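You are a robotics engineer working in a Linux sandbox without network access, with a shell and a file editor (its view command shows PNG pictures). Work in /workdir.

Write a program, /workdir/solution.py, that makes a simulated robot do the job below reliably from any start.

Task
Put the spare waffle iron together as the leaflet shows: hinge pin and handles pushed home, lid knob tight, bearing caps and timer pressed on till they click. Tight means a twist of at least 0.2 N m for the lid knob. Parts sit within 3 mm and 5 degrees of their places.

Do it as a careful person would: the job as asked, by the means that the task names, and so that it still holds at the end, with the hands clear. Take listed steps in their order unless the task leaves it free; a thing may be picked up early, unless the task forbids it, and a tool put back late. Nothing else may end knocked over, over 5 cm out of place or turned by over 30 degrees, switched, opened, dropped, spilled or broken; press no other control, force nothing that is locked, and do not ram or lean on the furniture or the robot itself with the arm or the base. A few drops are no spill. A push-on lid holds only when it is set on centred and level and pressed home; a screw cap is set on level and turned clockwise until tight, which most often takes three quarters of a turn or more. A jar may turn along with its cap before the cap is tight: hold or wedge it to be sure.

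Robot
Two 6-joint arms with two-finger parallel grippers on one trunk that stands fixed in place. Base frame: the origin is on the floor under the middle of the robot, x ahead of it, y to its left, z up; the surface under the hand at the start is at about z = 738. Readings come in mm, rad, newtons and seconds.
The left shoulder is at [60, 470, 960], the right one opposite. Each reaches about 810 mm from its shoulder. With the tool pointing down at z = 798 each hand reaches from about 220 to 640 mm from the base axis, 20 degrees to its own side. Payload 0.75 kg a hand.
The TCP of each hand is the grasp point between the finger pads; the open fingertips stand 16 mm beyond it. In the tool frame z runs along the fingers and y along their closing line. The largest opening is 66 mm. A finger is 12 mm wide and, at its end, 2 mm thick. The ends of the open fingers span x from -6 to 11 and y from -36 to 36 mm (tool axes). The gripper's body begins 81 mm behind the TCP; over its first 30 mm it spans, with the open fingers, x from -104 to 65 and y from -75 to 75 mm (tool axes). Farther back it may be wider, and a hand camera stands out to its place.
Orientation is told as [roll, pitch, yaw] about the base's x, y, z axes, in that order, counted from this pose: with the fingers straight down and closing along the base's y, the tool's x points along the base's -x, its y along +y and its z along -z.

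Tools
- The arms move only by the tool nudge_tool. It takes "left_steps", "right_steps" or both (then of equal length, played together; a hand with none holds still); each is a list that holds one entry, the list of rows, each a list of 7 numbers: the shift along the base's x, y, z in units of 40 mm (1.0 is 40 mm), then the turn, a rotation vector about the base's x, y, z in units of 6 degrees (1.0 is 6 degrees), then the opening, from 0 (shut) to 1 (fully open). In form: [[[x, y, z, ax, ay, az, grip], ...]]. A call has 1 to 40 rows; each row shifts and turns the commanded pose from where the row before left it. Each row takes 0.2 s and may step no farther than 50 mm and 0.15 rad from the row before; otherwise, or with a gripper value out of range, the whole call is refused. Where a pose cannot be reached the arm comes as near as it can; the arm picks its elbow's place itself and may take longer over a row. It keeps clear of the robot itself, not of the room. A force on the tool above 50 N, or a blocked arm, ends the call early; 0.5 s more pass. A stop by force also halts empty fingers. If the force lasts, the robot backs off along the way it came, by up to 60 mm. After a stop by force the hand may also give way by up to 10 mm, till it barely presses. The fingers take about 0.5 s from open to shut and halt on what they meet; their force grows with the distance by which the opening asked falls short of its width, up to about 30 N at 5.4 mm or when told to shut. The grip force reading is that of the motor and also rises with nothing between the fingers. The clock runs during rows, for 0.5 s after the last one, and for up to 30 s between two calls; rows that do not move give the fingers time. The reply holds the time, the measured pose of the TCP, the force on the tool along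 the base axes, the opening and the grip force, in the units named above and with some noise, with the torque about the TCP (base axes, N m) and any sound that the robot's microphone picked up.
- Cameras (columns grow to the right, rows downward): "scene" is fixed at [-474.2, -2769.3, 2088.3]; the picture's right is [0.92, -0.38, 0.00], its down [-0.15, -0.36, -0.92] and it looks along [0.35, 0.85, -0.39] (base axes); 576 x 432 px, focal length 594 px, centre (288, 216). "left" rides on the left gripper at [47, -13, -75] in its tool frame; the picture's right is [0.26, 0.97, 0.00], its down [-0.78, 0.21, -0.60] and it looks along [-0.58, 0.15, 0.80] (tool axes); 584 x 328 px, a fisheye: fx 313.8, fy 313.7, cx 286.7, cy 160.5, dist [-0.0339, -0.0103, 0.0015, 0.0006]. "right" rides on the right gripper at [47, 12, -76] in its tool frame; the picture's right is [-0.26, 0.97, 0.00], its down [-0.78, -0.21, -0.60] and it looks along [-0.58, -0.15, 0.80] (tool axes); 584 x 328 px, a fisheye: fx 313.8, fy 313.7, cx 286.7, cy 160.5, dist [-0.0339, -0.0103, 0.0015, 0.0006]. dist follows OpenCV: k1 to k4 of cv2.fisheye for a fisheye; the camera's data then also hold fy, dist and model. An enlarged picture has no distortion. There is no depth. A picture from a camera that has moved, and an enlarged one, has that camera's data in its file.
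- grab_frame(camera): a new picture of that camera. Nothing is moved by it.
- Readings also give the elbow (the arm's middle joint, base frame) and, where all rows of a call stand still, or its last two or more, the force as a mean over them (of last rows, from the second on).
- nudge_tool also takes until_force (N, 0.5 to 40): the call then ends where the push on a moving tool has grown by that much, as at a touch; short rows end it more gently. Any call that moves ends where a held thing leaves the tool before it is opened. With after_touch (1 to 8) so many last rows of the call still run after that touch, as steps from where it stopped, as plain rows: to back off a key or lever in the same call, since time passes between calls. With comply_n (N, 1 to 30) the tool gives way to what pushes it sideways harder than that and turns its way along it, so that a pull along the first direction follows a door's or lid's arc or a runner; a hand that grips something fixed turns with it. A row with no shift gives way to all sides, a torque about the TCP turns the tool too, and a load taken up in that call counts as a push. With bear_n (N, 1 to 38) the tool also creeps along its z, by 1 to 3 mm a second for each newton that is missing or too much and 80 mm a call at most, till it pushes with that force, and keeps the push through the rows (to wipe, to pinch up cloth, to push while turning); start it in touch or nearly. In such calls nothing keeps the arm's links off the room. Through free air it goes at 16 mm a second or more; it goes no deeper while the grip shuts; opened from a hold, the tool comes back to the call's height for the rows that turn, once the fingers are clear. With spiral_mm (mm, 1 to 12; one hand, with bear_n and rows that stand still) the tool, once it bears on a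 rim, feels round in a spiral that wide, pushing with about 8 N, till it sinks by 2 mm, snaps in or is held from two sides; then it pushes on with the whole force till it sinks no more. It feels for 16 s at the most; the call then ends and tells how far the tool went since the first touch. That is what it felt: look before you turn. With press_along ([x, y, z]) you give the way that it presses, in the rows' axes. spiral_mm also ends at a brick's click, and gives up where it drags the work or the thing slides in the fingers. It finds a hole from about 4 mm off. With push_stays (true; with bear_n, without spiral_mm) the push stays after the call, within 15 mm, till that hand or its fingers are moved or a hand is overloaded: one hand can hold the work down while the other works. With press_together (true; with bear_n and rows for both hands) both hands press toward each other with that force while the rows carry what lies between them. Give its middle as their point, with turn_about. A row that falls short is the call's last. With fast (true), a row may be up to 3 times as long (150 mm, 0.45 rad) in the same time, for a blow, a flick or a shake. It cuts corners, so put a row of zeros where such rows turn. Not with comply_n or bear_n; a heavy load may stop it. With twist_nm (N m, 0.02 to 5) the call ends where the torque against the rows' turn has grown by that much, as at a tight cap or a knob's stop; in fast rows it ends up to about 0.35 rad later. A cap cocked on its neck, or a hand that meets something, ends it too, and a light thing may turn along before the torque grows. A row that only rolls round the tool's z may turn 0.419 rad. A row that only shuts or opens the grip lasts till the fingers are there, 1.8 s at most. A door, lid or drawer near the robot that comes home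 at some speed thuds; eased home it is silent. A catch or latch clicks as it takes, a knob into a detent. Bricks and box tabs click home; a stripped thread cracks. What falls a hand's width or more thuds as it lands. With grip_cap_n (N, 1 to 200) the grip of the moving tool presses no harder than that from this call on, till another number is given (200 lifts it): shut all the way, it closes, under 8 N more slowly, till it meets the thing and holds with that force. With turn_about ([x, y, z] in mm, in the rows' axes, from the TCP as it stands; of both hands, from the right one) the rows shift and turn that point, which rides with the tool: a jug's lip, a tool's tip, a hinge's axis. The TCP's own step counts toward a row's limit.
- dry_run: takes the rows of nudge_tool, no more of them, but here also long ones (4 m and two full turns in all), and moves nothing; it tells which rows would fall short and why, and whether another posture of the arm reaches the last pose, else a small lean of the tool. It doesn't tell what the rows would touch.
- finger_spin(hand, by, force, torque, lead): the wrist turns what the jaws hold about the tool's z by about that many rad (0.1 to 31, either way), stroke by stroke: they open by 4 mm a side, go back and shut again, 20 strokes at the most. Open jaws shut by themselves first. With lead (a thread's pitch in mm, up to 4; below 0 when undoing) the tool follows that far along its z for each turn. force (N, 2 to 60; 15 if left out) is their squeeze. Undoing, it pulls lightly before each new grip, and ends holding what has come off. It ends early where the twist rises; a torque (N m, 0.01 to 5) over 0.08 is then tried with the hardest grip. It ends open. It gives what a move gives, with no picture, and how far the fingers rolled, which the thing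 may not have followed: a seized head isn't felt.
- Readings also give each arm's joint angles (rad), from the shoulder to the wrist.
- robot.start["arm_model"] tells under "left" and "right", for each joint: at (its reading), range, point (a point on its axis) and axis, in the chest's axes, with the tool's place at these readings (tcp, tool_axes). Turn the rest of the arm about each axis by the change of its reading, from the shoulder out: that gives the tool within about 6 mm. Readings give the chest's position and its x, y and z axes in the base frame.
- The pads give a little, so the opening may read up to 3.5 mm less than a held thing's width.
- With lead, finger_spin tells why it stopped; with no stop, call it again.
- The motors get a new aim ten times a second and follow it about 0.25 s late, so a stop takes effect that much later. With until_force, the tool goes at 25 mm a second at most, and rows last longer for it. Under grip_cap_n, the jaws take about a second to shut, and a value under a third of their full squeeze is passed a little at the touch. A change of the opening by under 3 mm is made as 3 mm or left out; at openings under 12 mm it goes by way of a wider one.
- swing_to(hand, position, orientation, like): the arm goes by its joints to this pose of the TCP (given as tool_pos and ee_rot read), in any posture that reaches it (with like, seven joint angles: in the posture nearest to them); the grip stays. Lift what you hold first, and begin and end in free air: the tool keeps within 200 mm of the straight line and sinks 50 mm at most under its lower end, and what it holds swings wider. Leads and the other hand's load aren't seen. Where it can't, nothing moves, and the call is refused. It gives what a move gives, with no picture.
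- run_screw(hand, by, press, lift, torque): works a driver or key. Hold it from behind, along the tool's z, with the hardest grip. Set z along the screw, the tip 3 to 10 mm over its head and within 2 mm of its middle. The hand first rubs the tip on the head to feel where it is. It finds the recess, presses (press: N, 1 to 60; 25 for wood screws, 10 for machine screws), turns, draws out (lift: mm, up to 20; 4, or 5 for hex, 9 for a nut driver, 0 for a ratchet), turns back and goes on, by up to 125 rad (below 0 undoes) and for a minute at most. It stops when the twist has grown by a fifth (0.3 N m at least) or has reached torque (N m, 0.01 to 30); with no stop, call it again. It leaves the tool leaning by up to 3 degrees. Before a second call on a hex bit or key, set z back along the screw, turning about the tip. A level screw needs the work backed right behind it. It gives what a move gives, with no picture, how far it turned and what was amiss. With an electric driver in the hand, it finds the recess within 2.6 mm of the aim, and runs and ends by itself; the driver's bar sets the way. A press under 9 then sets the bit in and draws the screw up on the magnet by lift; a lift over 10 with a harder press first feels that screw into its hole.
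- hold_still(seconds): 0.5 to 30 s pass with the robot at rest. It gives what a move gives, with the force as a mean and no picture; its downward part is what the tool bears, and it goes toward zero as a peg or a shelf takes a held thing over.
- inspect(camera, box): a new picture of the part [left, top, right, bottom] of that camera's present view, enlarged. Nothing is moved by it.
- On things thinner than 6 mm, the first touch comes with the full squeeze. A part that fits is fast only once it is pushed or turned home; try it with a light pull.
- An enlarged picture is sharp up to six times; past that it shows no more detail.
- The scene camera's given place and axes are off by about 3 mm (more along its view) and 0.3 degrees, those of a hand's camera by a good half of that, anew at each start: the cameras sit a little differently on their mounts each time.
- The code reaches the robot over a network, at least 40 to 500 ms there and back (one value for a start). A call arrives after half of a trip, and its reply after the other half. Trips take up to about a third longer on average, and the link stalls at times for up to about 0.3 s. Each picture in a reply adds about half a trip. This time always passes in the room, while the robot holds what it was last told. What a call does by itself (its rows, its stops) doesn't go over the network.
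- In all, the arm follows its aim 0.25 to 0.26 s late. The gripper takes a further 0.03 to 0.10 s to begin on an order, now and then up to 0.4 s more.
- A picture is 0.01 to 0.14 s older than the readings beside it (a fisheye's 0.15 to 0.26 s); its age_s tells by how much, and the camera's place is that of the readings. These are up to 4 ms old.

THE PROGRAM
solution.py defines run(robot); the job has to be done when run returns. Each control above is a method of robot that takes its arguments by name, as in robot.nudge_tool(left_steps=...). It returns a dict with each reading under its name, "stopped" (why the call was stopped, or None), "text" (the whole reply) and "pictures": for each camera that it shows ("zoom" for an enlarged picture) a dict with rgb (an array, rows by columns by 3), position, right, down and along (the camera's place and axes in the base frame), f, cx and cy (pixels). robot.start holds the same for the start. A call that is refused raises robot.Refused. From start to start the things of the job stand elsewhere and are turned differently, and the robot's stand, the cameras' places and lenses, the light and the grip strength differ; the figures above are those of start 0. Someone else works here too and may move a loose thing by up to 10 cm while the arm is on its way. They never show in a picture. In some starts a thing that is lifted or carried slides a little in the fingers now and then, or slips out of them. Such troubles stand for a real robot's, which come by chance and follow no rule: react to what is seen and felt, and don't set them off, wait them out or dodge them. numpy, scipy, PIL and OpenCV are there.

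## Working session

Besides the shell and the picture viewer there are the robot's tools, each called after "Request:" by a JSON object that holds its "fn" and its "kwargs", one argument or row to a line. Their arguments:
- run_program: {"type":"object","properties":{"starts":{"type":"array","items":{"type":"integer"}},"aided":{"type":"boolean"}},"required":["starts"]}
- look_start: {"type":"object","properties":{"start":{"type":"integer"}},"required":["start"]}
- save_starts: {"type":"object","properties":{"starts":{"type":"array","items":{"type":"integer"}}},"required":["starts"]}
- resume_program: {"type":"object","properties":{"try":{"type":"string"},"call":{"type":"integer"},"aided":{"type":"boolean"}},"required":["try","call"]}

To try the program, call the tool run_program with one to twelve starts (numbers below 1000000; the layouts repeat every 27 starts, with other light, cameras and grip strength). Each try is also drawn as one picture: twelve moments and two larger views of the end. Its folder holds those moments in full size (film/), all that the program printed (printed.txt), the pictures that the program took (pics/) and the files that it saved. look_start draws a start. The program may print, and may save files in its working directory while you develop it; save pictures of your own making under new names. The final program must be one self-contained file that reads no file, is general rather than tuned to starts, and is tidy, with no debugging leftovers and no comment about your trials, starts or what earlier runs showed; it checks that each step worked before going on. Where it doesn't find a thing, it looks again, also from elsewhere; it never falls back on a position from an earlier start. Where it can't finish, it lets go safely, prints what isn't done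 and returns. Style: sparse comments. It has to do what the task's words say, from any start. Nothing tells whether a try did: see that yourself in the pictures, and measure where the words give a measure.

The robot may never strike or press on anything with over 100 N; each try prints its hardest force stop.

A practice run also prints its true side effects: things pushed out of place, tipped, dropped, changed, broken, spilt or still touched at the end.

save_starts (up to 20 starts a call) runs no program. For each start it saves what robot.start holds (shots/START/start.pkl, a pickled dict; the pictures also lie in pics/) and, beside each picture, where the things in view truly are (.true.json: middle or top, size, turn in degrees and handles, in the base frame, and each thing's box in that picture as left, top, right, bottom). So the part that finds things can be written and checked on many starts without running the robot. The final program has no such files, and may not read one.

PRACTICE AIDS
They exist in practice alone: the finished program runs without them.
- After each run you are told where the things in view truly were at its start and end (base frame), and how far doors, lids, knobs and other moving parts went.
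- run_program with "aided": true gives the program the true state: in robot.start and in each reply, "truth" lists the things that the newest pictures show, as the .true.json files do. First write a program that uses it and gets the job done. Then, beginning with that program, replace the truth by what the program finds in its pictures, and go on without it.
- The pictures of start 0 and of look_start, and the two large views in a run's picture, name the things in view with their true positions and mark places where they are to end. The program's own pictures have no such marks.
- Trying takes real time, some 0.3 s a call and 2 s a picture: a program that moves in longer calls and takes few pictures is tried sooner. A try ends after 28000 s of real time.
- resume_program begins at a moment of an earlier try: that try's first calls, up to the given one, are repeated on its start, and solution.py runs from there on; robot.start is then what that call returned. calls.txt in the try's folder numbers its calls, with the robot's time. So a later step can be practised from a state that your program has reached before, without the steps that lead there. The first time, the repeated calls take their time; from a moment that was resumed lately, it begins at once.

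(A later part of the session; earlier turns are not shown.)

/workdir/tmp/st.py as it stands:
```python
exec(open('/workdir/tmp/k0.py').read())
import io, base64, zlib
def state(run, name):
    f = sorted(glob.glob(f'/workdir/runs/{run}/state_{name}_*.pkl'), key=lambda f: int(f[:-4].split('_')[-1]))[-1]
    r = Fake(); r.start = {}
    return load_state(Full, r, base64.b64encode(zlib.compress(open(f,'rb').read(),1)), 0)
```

View /workdir/tmp/a.png

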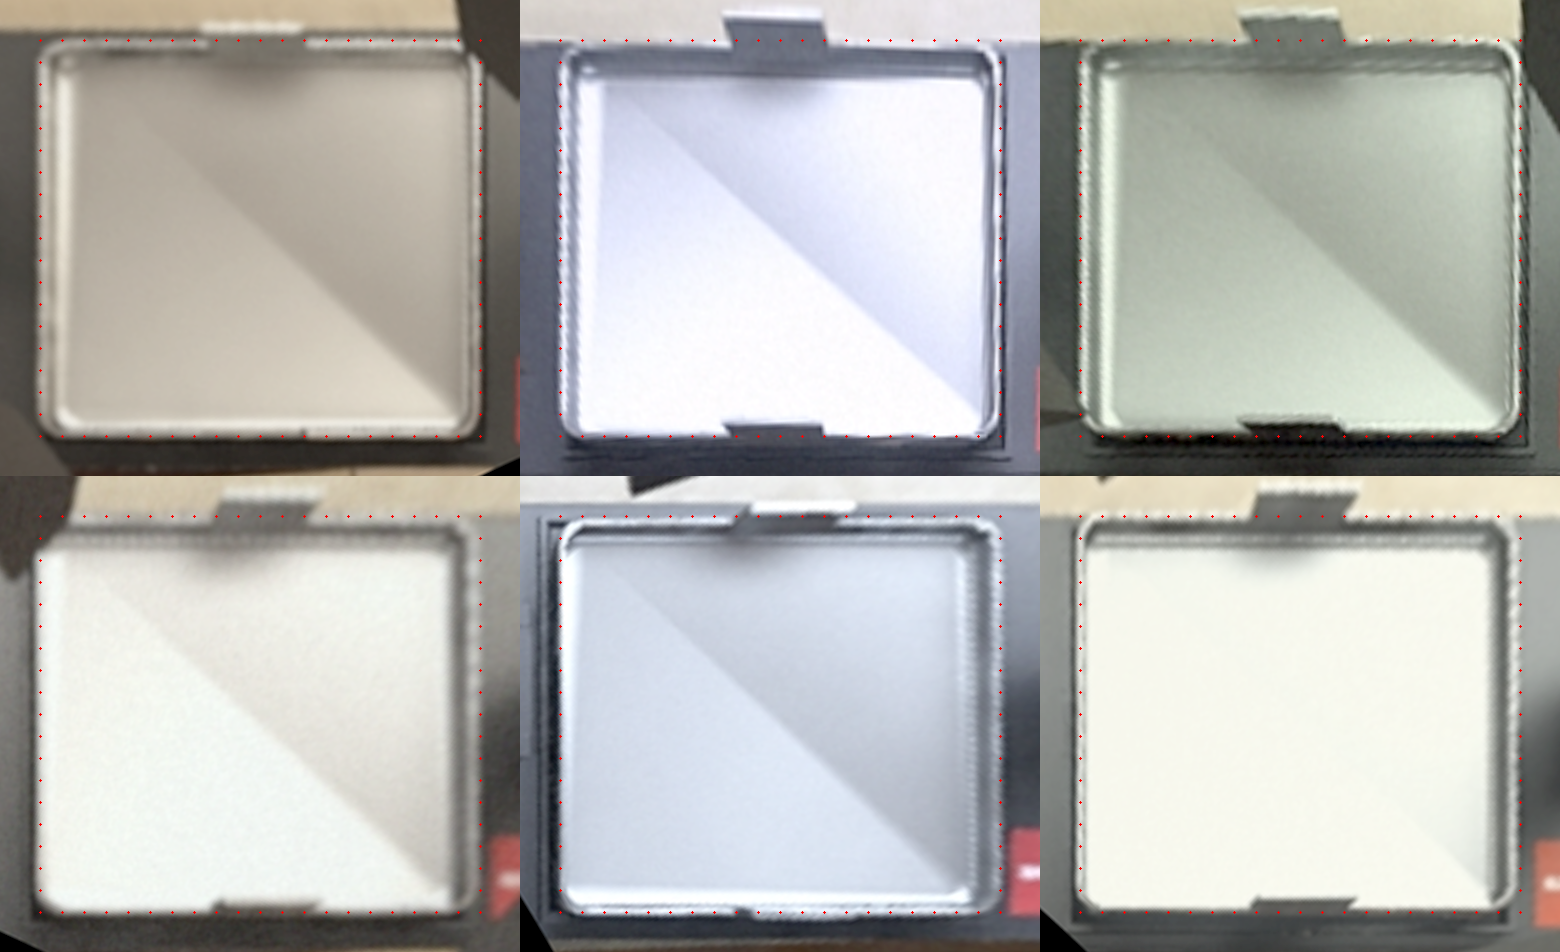

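```bash
cd /workdir && ls && wc -l src/*.py && cat mk.sh && cat exp19.py && cat tmp/pn.py tmp/pn1.py
```

```text
__pycache__
alltruth.txt
bundle.py
calib.py
crop.py
dims1.pkl
errm.py
errm2.py
exp1.py
exp10.py
exp11.py
exp12.py
exp13.py
exp14.py
exp15.py
exp16.py
exp17.py
exp18.py
exp19.py
exp2.py
exp3.py
exp4.py
exp5.py
exp6.py
exp7.py
exp8.py
exp9.py
fing.py
kin.py
kin2.sh
lg.sh
m2.py
meas.py
mk.sh
mkfinal.py
mont.py
pics
plot.py
pmodels.py
rep.py
replay.py
res.py
runs
shots
showlog.py
solution.py
src
start0
sub.py
tmp
topview.py
tune.py
vv.py
   225 src/a_core.py
   182 src/b_shape.py
   113 src/c_edge.py
   171 src/d_parts.py
    59 src/dev_kin.py
   177 src/dev_log.py
    82 src/dev_min.py
   171 src/e_belief.py
   227 src/f_arm.py
   153 src/g_find.py
   351 src/h_world.py
   321 src/i_survey.py
   354 src/j_hands.py
   305 src/k_table.py
   278 src/l_fit.py
   269 src/l_pair.py
   418 src/m_job.py
  3856 total
#!/bin/bash
# usage: mk.sh extra files...
cat src/[a-z]_*.py "$@" > solution.py && python -m py_compile solution.py && wc -l solution.py

class Early(Full):
    def assemble(self, steps):
        self.views = []
        super().assemble(steps[:1])
        seat = steps[0][1]
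        save_state(self, 'pan')
        for arm in self.arms[::-1]:
            self.rest(self.other(arm))
            self.look_over(arm, self.frame)
            self.picture(arm)
            save_state(self, 'over')
    def check_over(self, steps):
        pass
    def send(self, plans, **how):
        r = super().send(plans, **how)
        if not r:
            for arm in plans: say('   STOP q', arm.q.round(2), 'at', show(arm.pose()), 'f', arm.force)
        return r
def run(robot):
    w = Early(Spy(robot)); w.moves = []
    full_run(w, w.work)
exec(open('/workdir/tmp/st.py').read())
import os, json
def picmap(run):
    d='/workdir/runs/'+run
    calls=[int(l.split()[0]) for l in open(d+'/calls.txt') if l.split()[-1] in('grab_frame','inspect')]
    pics=sorted(glob.glob(d+'/pics/*.png'),key=lambda f:int(os.path.basename(f).split('_')[0]))[3:]
    return dict(zip(calls,pics))
def view_of(w,f):
    pic=json.load(open(f[:-4]+'.json')); pic['rgb']=cv2.imread(f)[...,::-1].copy()
    arm=min(w.arms,key=lambda a:np.linalg.norm(a.eye.pose()[:3,3]-pic['position']))
    v=View(pic); v.arm=arm; arm.mask(v); return v
def cases(runs):
    for run in runs:
        pm_=picmap(run)
        for f in sorted(glob.glob(f'/workdir/runs/{run}/state_s1_*.pkl')+glob.glob(f'/workdir/runs/{run}/state_pan_*.pkl')+glob.glob(f'/workdir/runs/{run}/state_over_*.pkl')):
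            n=int(f[:-4].split('_')[-1]); r=Fake(); r.start={}
            w=load_state(Full,r,base64.b64encode(zlib.compress(open(f,'rb').read(),1)),0)
            yield run,n,w,[view_of(w,pm_[k]) for k in (n-1,n) if k in pm_]
exec(open('/workdir/tmp/pn.py').read())
out=[]
for run,n,w,views in cases(['053_start46','053_start49','053_start50']):
    if len(views)==2: continue
    v=views[0]; w.unsettle(2); w.measure(v,w.frame); w.measure(v,w.frame)
    C=inv(v.arm.eye.pose())@w.frame.pose()@flat(0,0,18)
    s=2.2; X,Y=np.meshgrid(np.arange(-118,118,1/s),np.arange(108,-108,-1/s))
    uv=v.cam.pixels(apply(C,np.dstack([X,Y,0*X+16.3]))).astype(np.float32)
    im=cv2.remap(v.rgb,uv[...,0],uv[...,1],cv2.INTER_CUBIC); im=(255*(im/255.)**0.7).astype(np.uint8)
    for x in np.arange(-100,101,10):
        for y in (-90,90): cv2.circle(im,(round((x+118)*s),round((108-y)*s)),1,(255,0,0),-1)
    for y in np.arange(-90,91,10):
        for x in (-100,100): cv2.circle(im,(round((x+118)*s),round((108-y)*s)),1,(255,0,0),-1)
    print(run,n,inv(C)[:3,3].round()); out.append(im[...,::-1])
cv2.imwrite('/workdir/tmp/a.png',np.vstack([np.hstack(out[0::2]),np.hstack(out[1::2])]))
```

```bash
cd /workdir && cat src/l_fit.py
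```

```text
# ---------------------------------------------------------------- bringing a part to its seat

class Seat:
    """Where a part belongs on its base; it goes in along way for depth mm, of which the hand leaves short."""

    def __init__(self, kind, base, local, depth, way=-EZ, mouth=(0, 0, 0), short=0.0, over=28):
        self.kind, self.base, self.local, self.depth, self.short = kind, base, local, depth, short
        self.local_way, self.mouth, self.over, self.part = way, vec(*mouth), over, None

    def way(self):
        return self.base.pose()[:3, :3] @ self.local_way

    def across(self, angle):
        return rot(angle * self.way()) @ self.base.pose()[:3, :3] @ np.roll(self.local_way, 1)

    def pose(self, out=0.0):
        return shifted(self.base.pose() @ self.local, -out * self.way())

    def spot(self):
        return apply(self.pose(self.depth), self.mouth)

    def tool(self, out=0.0):
        """The pose of the tool that holds the part so far out."""
        return self.pose(out) @ inv(self.part.local)

    def out(self):
        return (self.pose() - self.part.pose())[:3, 3] @ self.way()

    def aside(self, point=(0, 0, 0)):
        off = apply(self.part.pose(), point) - apply(self.pose(), point)
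        return off - (off @ self.way()) * self.way()

    def turned(self):
        D = inv(self.pose()) @ self.part.pose()
        yaw = wrap(yaw_of(D), 2 * np.pi / self.kind.turns) if self.kind.turns else 0
        return np.hypot(np.arccos(min(1.0, D[2, 2])), yaw) / DEG

    def holds(self, out, aside=4.0, turned=9.0):
        return self.out() < out and np.linalg.norm(self.aside(self.kind.centre)) < aside and self.turned() < turned


class Fitter(Workplace):
    def plan(self, seat, arms, grips):
        places = [(0, T) for T in alike(seat.kind, seat.pose(seat.short))]
        return self.choose(arms, seat.part, grips, places, -(seat.depth - seat.short + 30) * seat.way())

    def relay(self, seat, arms, grips):
        """Lays a part down where a hand can take it straight to its seat."""
        part = seat.part
        yaw = yaw_of(inv(self.axes) @ seat.pose())
        rests = [flat(0, 0, 0, yaw + a * DEG) for a in ((0, -25, 25, -50, 50) if part.kind.turns else (0,))]
        giver = min(SIDE, key=lambda hand: outreach(hand, part.pose()))
        rate = lambda T: (abs(outreach(arms[0].hand, T) - 450) / 100 + max(0, outreach(giver, T) - 640) / 20
                          + np.linalg.norm((T - part.pose())[:2, 3]) / 400)
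        places = sorted(((rate(T) - min(spare, 20) / 40, T) for spare, T in self.spots(part, rests, 25)),
                        key=lambda p: p[0])
        good = []
        for cost, T in places[:600:15]:
            if plan := self.as_if(part, T, lambda: self.plan(seat, arms, grips)):
                good += [(cost + plan[0], B) for B in alike(part.kind, T)[::1 if part.kind.turns else 4]]
        self.shift_to(part, self.arms, good)

    def fetch(self, seat, arms, grips=None):
        self.stand_up(seat.part)
        grips = grips or every_grip(seat.kind)
        plan = self.plan(seat, arms, grips)
        if plan is None or plan[0] > 2.5:
            self.relay(seat, arms, grips)
            plan = self.plan(seat, arms, grips)
        if plan is None:
            raise Trouble(f"no way to bring the {seat.kind.name} to its seat")
        _, arm, grip, place = plan
        seat.local = inv(seat.base.pose()) @ shifted(place, seat.short * seat.way())
        self.take(arm, seat.part, grip)
        return arm

    def watch(self, eye, spot):
        """Brings a free hand to where its camera shows a spot."""
        arm = self.other(eye)
        if eye.watched is not None and np.linalg.norm(eye.watched - spot) < 30:
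            return True
        around_spot = spot + 14 * np.vstack([np.eye(3), -np.eye(3)])
        screens = [(hand_shape(arm.width), inv(arm.pose()))] + [
            (p.shape, inv(p.pose())) for p in self.parts if p is not arm.held]
        for distances in ((230, 290), (360, 440), (540,)):
            rated = []
            for far in distances:
                for k, T in enumerate(self.viewpoints(eye, spot, far, (32, 22, 45))[:40:2]):
                    at = (T @ eye.eye.local)[:3, 3]
                    hidden = np.any([s.hides(apply(B, around_spot + 12 * unit(at - spot)), apply(B, at))
                                     for s, B in screens], axis=0)
                    rated.append((hidden.mean() + 0.02 * k + far / 600, T))
            if self.go_to_any(eye, [T for _, T in sorted(rated, key=lambda r: r[0])]):
                eye.watched = spot
                return True
        return False

    def study(self, arm, seat, sway=0.5):
        """Measures the held part against the work, with both cameras."""
        part = arm.held
        self.doubt_hold(arm, sway * arm.hold.sway)
        seen = work_seen = False
        for view in self.pictures((arm, self.other(arm)), (seat.spot() + part.centre()) / 2, part.kind.field):
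            seen |= bool(self.measure(view, part) if seen and part.kind in SMALL else self.measure_held(view, arm))
            work_seen |= self.measure_work(view)
        if not (seen and work_seen):
            raise Trouble(f"the {part.kind.name} is not seen against its seat")

    def look_over(self, arm, part):
        poses = self.viewpoints(arm, part.centre(), 190 + part.shape.size, (55, 40, 70))
        return self.go_to_any(arm, poses[self.belief.dice.randint(8):] + poses)

    def review(self, seat):
        """Measures a part that has been let go against the rest of the work, if need be from other places."""
        part, seen = seat.part, False
        arms = sorted(self.arms, key=lambda a: gap(a.pose(), part.pose())[0])
        self.unsettle()
        for eyes in (arms, arms[:1], arms[1:]):
            if eyes is arms or self.look_over(eyes[0], part):
                for view in self.pictures(eyes, part.centre(), part.kind.field):
                    self.measure_work(view, part)
                    seen |= bool(self.measure(view, part) if seen else self.search(
                        view, [part], lambda k: part.loosen(spread(1, 1, 1, 0.8, 0.8, 0.8) * k * k)))
            if seen:
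                return self.report(seat)
        raise self.lose(part)

    def find_work(self):
        for arm in self.arms[::-1] * 2:
            self.unsettle(2)
            if self.look_over(arm, self.frame) and self.measure_work(self.picture(arm), leeways=(3, 8, 20, 40)):
                return
            self.rest(arm)
        raise Trouble("the frame is not seen")

    def line_up(self, arm, seat):
        at = lambda out: seat.tool(seat.depth + out)
        self.make_way(arm, at(seat.over))
        self.watch(self.other(arm), seat.spot())
        self.study(arm, seat, 1.0)
        if gap(arm.pose(), at(seat.over))[0] > 18:
            self.make_way(arm, at(seat.over))
        self.glide(arm, at(9), 5)
        self.settle(arm, lambda: at(7), 1.0, 3)
        self.study(arm, seat)
        self.glide(arm, at(4), 3)
        arm.touching = seat.base

    def enter(self, arm, seat):
        """Finds the mouth of the seat, if need be in hops around where it is seen."""
        for k in range(14):
            at = lambda out: shifted(seat.tool(seat.depth + out), 0.75 * np.sqrt(k) * seat.across(2.4 * k))
            if k:
                self.relax(arm)
                self.glide(arm, at(4), 2)
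                if k % 4 == 1:
                    self.unsettle()
                    self.study(arm, seat, 1.5)
                self.settle(arm, lambda: at(3), 0.6, 2)
            if self.advance(arm, lambda: at(-6), seat.way(), 2.0, near=1.5, step=3.0) < 2.5:
                return True
        return False

    def wiggle(self, arm, seat):
        """Frees a part that has jammed on its way in."""
        T, pivot = seat.tool(seat.out() - 2), seat.spot() + seat.way() * (seat.depth - seat.out()) / 2
        sides = [seat.across(a) * min(1, a / 2, 2 * np.pi - a / 2) for a in np.arange(1, 25) * np.pi / 6]
        self.play(arm, [pose(pivot, rot(2 * DEG * d)) @ shifted(T, 1.5 * d - pivot) for d in sides], 2 * seat.way())

    def slide_in(self, arm, seat, most_jams=3):
        """Pushes on gently, in stages, as the frame slides on the table under a few newtons."""
        jams, push = 0, 5.0 if seat.local_way[2] else 2.8
        while True:
            aim = seat.short if seat.out() < seat.short + 28 else seat.out() - 20
            self.advance(arm, lambda: seat.tool(aim), seat.way(), push, 0 if aim else 2.0, step=3.5)
            self.unsettle()
            self.study(arm, seat, 1.5)
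            self.report(seat)
            if seat.out() < seat.short + (2.0 if seat.local_way[2] else 1.0):
                return True
            if seat.out() > aim + 3 * (aim > seat.short):
                jams += 1
                if jams > most_jams:
                    return False
                self.wiggle(arm, seat)

    def true_up(self, arm, seat, within, point=(0, 0, 0)):
        """Shifts a part that rests loosely on its seat to the middle of it."""
        arm.borne /= 3
        for _ in range(3):
            self.relax(arm)
            self.study(arm, seat, 1.0)
            self.report(seat)
            off = seat.aside(point)
            if np.linalg.norm(off) < within:
                break
            goal = shifted(arm.pose(), -off)
            self.advance(arm, lambda: goal, -unit(off), 3.0, near=0.4, step=1.5)
            self.unsettle(0.5)

    def back_out(self, arm, seat):
        self.relax(arm)
        arm.borne = seat.kind.weight
        self.glide(arm, shifted(arm.pose(), (seat.out() - seat.depth - 15) * seat.way()), 3)
        arm.touching = None
        self.unsettle(3)

    def release(self, arm, seat):
        out = 0 if seat.local_way[2] else seat.out()
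        aside = seat.aside() @ seat.base.pose()[:3, :3] * (arm.touching is None)
        local = shifted(seat.local, aside - out * seat.local_way)
        seat.part.fitted = True
        self.let_go(arm, seat.base, local, spread(*1.5 + 2 * np.abs(seat.local_way), 2, 2, 2))
        self.review(seat)

    def install(self, seat, arms, go_in, grips=None):
        """Fetches the part, brings it in by go_in(arm) and lets go of it."""
        if seat.part.fitted:
            return self.review(seat)
        arm = self.fetch(seat, arms, grips)
        try:
            for _ in range(3):
                self.line_up(arm, seat)
                if go_in(arm):
                    return self.release(arm, seat)
                self.back_out(arm, seat)
            raise Trouble(f"the {seat.kind.name} does not go in")
        except Trouble:
            if arm.held and arm.touching and arm.has_hold():
                self.back_out(arm, seat)
            raise

    def sits(self, seat, *limits):
        """Whether a part is within some limits of its seat; a near miss is measured again from other places."""
        for arm in sorted(self.arms, key=lambda arm: outreach(arm.hand, seat.pose())):
            near_miss = not seat.holds(*limits) and seat.holds(*(limit + 3 for limit in limits))
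            if near_miss and self.look_over(arm, seat.part):
                seat.part.loosen(spread(1, 1, 1, 0.8, 0.8, 0.8))
                self.review(seat)
        return seat.holds(*limits)

    def report(self, seat):
        pass

    def press(self, arms, seat, presses, force):
        """Presses a part down with the fingertips till it clicks."""
        arm, grip = self.handiest(arms, seat.part, presses)
        clicks = self.clicks
        self.reach_for(arm, seat.part, grip)
        if self.clicks == clicks:
            self.advance(arm, lambda: seat.pose() @ grip.T, -EZ, force, force)
        self.relax(arm)
        self.draw_back(arm, grip.opening)
        seat.part.put(seat.base, seat.local, spread(0.6, 0.6, 1.0, 2, 2, 1))

    def holds_fast(self, seat):
        """Tries a part with a light pull."""
        arm, grip = self.handiest(self.arms, seat.part, every_grip(seat.kind))
        self.reach_for(arm, seat.part, grip)
        self.set_grip(arm, 0)
        goal, pops = shifted(arm.pose(), 5 * EZ), self.pops
        short = self.advance(arm, lambda: goal, EZ, 1.0, step=2.0)
        self.relax(arm)
        self.draw_back(arm, grip.opening)
        return short > 2.5 and self.pops == pops

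    def poke(self, arm, seat, face):
        """Pushes a part to its stop with the tips of the shut fingers."""
        _, grip = self.handiest([arm], seat.part, pokes_at(face - 5 * seat.local_way, seat.local_way))
        self.reach_for(arm, seat.part, grip)
        self.advance(arm, lambda: seat.pose(-7) @ grip.T, seat.way(), 2.8, step=3.0)
        self.relax(arm)
        self.glide(arm, shifted(arm.pose(), -8 * seat.way()), 4)
        self.draw_back(arm, 0)
        seat.part.put(seat.base, seat.local, spread(*0.8 + 3 * np.abs(seat.local_way), 2, 2, 2))
        self.review(seat)
```

```bash
cd /workdir && sed -n 1,140p src/m_job.py && sed -n 300,418p src/m_job.py
```

```text
# ---------------------------------------------------------------- the leaflet's steps

ORDER = (PAN, BLOCK, BLOCK, HOUSING, CAP, CAP, HANDLE, EARED, BOSSED, LID, PIN, KNOB, TIMER, HANDLE)
ROLL, TIGHT, TIGHT_AT_LEAST = 2.6, 0.5, 0.36
CAP_PRESSES = presses_on((0, 0, 36.2), EY, 26) + presses_on((0, 0, 36.2), EX, 16)
TIMER_PRESSES = presses_on((0, 0, 19.5), EX, 30)
PIN_PLAY = seen_from(pose(10 * EZ), spread(0.5, 2.0, 0.6, 1.5, 8, 1.0))


class Job(Pair):
    done = 0

    def steps(self):
        frame, housing, lid = self.frame, self.housing, self.lid
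        handle = lambda base, z: Seat(HANDLE, base, flat(221, 0, z), 66, -EX, (-37, 0, 10))
        return [(self.fit_pan, Seat(PAN, frame, flat(0, 0, 18), 5)),
                *[(self.fit_block, Seat(BLOCK, frame, flat(x, 0, 92), 12)) for x in (-150, 150)],
                (self.fit_housing, Seat(HOUSING, frame, flat(1, 0, 106), 12)),
                *[(self.fit_clip, Seat(CAP, frame, flat(x, 0, 104), 28, short=4)) for x in (-150, 150)],
                (self.fit_handle, handle(housing, 10)),
                (self.fit_eared, Seat(EARED, housing, flat(0, 0, 4), 22, short=7)),
                (self.fit_bossed, Seat(BOSSED, housing, flat(0, 0, 23), 6)),
                (self.fit_lid, Seat(LID, housing, flat(0, 0, 30), 15, mouth=(-116, 0, -8))),
                (self.fit_pin, Seat(PIN, housing, flat(-116, -13, 30), 60, EY, (0, 45, 10))),
                (self.fit_knob, Seat(KNOB, lid, flat(0, 0, 35), 15.6, short=5)),
                (self.fit_clip, Seat(TIMER, lid, flat(57.75, 0, 36), 11, short=4.3)),
                (self.fit_handle, handle(lid, 12))]

    def plug_in(self, seat, arms, grips=None):
        self.install(seat, arms, lambda arm: self.enter(arm, seat) and self.slide_in(arm, seat), grips)

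    def lay_on(self, seat, arms, within):
        def go_in(arm):
            self.advance(arm, lambda: seat.tool(), -EZ, 5.0, 2.0, step=3.0)
            self.true_up(arm, seat, within)
            return seat.out() < 4
        self.install(seat, arms, go_in)

    def insist(self, seat, *limits):
        if not self.sits(seat, *limits):
            seat.part.fitted = False
            raise Trouble(f"the {seat.kind.name} does not sit in its place")

    def fit_pan(self, seat):
        self.lay_on(seat, [self.right], 1.2)
        self.insist(seat, 1.5, 2.4, 3)

    def fit_block(self, seat):
        self.plug_in(seat, self.arms[::-1])
        self.insist(seat, 2.5)

    def fit_housing(self, seat):
        if not seat.part.fitted:
            self.stage_housing(seat)
            self.bring_by_both(seat, self.left)
            self.release_by_both(seat.part, seat.base, seat.local)
        self.review(seat)
        self.insist(seat, 2.5)

    def fit_clip(self, seat):
        clicks = self.clicks
        self.plug_in(seat, self.arms[::-1])
        self.insist(seat, seat.short + 2.8)
        self.press(self.arms, seat, CAP_PRESSES if seat.kind is CAP else TIMER_PRESSES, 38.0)
        if self.clicks == clicks:
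            self.review(seat)
            self.insist(seat, 4, 2.5, 5)
            if not (self.tries and self.holds_fast(seat)):
                raise Trouble(f"the {seat.kind.name} has not clicked")

    def push_home(self, seat, face):
        for _ in range(2):
            if seat.out() > 1.0:
                self.poke(self.right, seat, face)
        if not self.sits(seat, 1.8, 4, 45):
            raise Trouble(f"the {seat.kind.name} is not home")

    def fit_handle(self, seat):
        go_in = lambda arm: self.enter(arm, seat) and (self.slide_in(arm, seat, 2) or seat.out() < 25)
        self.install(seat, [self.right], go_in, [g for g in every_grip(HANDLE) if g.T[0, 0] > 0])
        self.push_home(seat, vec(37, 0, 12))

    def fit_eared(self, seat):
        """Both hands bring the grid into the housing; then the right one sways its ears into the notches."""
        part, arm = seat.part, self.right
        if not part.fitted:
            self.stage_eared(seat)
            self.bring_by_both(seat, arm)
            self.leave(self.left)
            try:
                self.sway_in(arm, seat)
            finally:
                self.release_by_both(part, seat.base, seat.local)
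        self.review(seat)
        self.insist(seat, 2.0, 2.8, 1.8)

    def sway_in(self, arm, seat):
        part, held = seat.part, inv(seat.part.local)
        ear = apply(held, PAD)
        arm.borne /= 2
        for k in range(4):
            self.advance(arm, lambda: seat.pose() @ held, -EZ, 4.0, 2.0, step=3.0)
            self.study(arm, seat, 1.5)
            self.report(seat)
            if seat.holds(1.8, 4, 1.8):
                return self.true_up(arm, seat, 1.3)
            self.play(arm, [seat.pose(-1) @ pose(ear + 2.5 * np.sin(a / 3) * EX, rz((1.5 + k) * DEG * np.sin(a)))
                            @ pose(-ear) @ held for a in np.arange(1, 37) * np.pi / 6], -2 * EZ)

    def reach_across(self, arm, seat):
        """The arm cannot raise the grid so far out: it lifts it near the shoulder, then goes only outward and down."""
        part, bearing = seat.part, lambda v: np.arctan2(v[1], v[0])
        grips = [Grip(26 * EZ, -u, rot(u * lean * DEG) @ -EZ, 22, abs(lean - 30 + 3 * self.tries) / 15, play=10)
                 for u in around(15) for lean in (20, 30, 40, 50)]
        self.rest(self.other(arm))
        self.take(arm, part, self.handiest([arm], part, grips)[1])
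        outward = unit((seat.pose()[:3, 3] - shoulder(arm.hand)) * (1, 1, 0))
        seat.local = seat.local @ flat(0, 0, 0, bearing(outward) - bearing(seat.tool()[:3, 2]))

        def at(short, out, tip):
            edge, tipped = seat.pose(6)[:3, 3] - 87 * outward, rot(tip * np.cross(outward, EZ))
            return pose(edge + out * EZ - short * outward, tipped) @ shifted(seat.tool(), -edge)

        down = lambda tip: shifted(at(2, 0, tip), apply(at(2, 0, 0), PAD) - apply(at(2, 0, tip), PAD))
        bent = lambda T: arm.joints(T) is not None and arm.joints(T)[2] > 0.8
        tip = next((a for a in np.arange(0, 31, 2) * DEG if bent(at(14, 45, a)) and bent(down(a))), None)
        near = next((T for T in (at(short, 65, 0) for short in range(14, 300, 10))
                     if bent(T) and arm.effort(arm.joints(T), arm.borne) < EASE - 0.3), None)
        if tip is None or near is None:
            raise Trouble(f"the {arm.hand} hand does not reach")
        self.travel(arm, near)
        self.glide(arm, at(14, 45, tip), 12)
        arm.touching = seat.base
        try:
            self.watch(self.other(arm), seat.spot())
            self.study(arm, seat, 1.0)
        finally:
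            self.glide(arm, at(4, 8, tip), 4)
            self.relax(arm)
            lid.put(self.housing, square, spread(0.7, 1.0, 0.3, 0.2, 0.2, 0.5))
            self.draw_back(arm, grip.opening)
        if not self.sits(seat, 2.0, 2.5, 1.5):
            raise Trouble("the lid does not lie square on the housing")

    def free_hands(self):
        for arm in self.arms:
            part = arm.held
            if part is not None and not arm.has_hold():
                arm.held, arm.borne = None, 0.0
                part.put(self.table, self.laid_like(part, UPRIGHT), np.zeros((6, 6)))
                self.lose(part)
                self.dropped.append(part.kind)
            if arm.held is None and arm.touching is not None:
                self.relax(arm)
                self.draw_back(arm, arm.width + 16)
        for arm in self.arms:
            if arm.held is not None:
                self.put_back(arm)
            arm.grip = 1.0

    def attempt(self, action, most):
        for self.tries in range(most):
            try:
                if self.tries:
                    self.free_hands()
                if self.tries and self.frame.fitted:
                    self.find_work()
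                if self.lost:
                    self.survey()
                return action()
            except Exception as trouble:
                self.troubled(trouble)
                if self.tries == most - 1 or isinstance(trouble, Missing):
                    raise
                print(f"Trying again: {trouble}.")

    def troubled(self, trouble):
        pass

    def do_step(self, step, seat):
        if seat.part is None or not seat.part.fitted:
            hand = min(SIDE, key=lambda hand: outreach(hand, seat.pose()))
            loose = [p for p in self.of_kind(seat.kind) if not p.fitted]
            seat.part = min(loose, key=lambda p: outreach(hand, p.pose()))
        part = seat.part
        if self.tries and part.kind in (PAN, BOSSED, LID) and part.parent is self.table:
            self.clear_spot(self.way_in(part))
        if self.tries in (2, 4) and part.kind in SMALL and part.parent is self.table:
            self.find_anew(part)
        try:
            step(seat)
        except Trouble:
            arm = part.parent
            if arm in self.arms and not arm.has_hold() and np.linalg.norm((seat.pose() - part.pose())[:2, 3]) < (
                    25 if seat.local_way[2] else seat.depth - 10):
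                self.release(arm, seat)
            raise

    def recheck(self, step, seat):
        """Does a step again if its part has worked loose since."""
        if seat.part.fitted:
            self.look_over(min(self.arms, key=lambda arm: outreach(arm.hand, seat.pose())), seat.part)
            seat.part.loosen(spread(*0.3 + 1.5 * np.abs(seat.local_way), 1, 1, 1))
            self.review(seat)
        if not (seat.part.fitted and seat.holds(1.3, 3, 4)):
            self.do_step(step, seat)

    def recheck_pin(self, seat):
        if not seat.part.fitted:
            self.do_step(self.fit_pin, seat)
        self.level_pin(seat)

    def assemble(self, steps):
        self.frame.fitted = True
        for step, seat in steps:
            self.attempt(lambda: self.do_step(step, seat), 6)
            self.done += 1

    def check_over(self, steps):
        for step, seat in steps:
            if seat.kind is HANDLE or self.pops and seat.kind in (CAP, TIMER):
                self.attempt(lambda: self.recheck(step, seat), 3)
        last = {seat.kind: seat for _, seat in steps}
        self.attempt(lambda: self.centre_lid(last[LID], last[HANDLE].part), 3)
        self.attempt(lambda: self.recheck_pin(last[PIN]), 2)

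    def work(self):
        for arm in self.arms:
            self.rest(arm)
        for arm in self.arms[::-1]:
            self.calibrate_mount(arm)
            self.get_bearings(arm)
            self.rest(arm)
        self.survey()
        self.plan_table()
        self.attempt(self.prepare, 8)
        steps = self.steps()
        self.assemble(steps)
        self.check_over(steps)

    def stand_back(self):
        for action in (self.free_hands, self.free_hands, lambda: self.rest(self.left), lambda: self.rest(self.right)):
            try:
                action()
            except Exception as trouble:
                print(f"While clearing the hands: {trouble}.")


def run(robot):
    job = Job(robot)
    try:
        job.work()
        print("The waffle iron is assembled.")
    except Exception as trouble:
        print(f"Stopped: {trouble}. Not done: {', '.join(k.name for k in ORDER[job.done:]) or 'the last check'}.")
    finally:
        job.stand_back()
```

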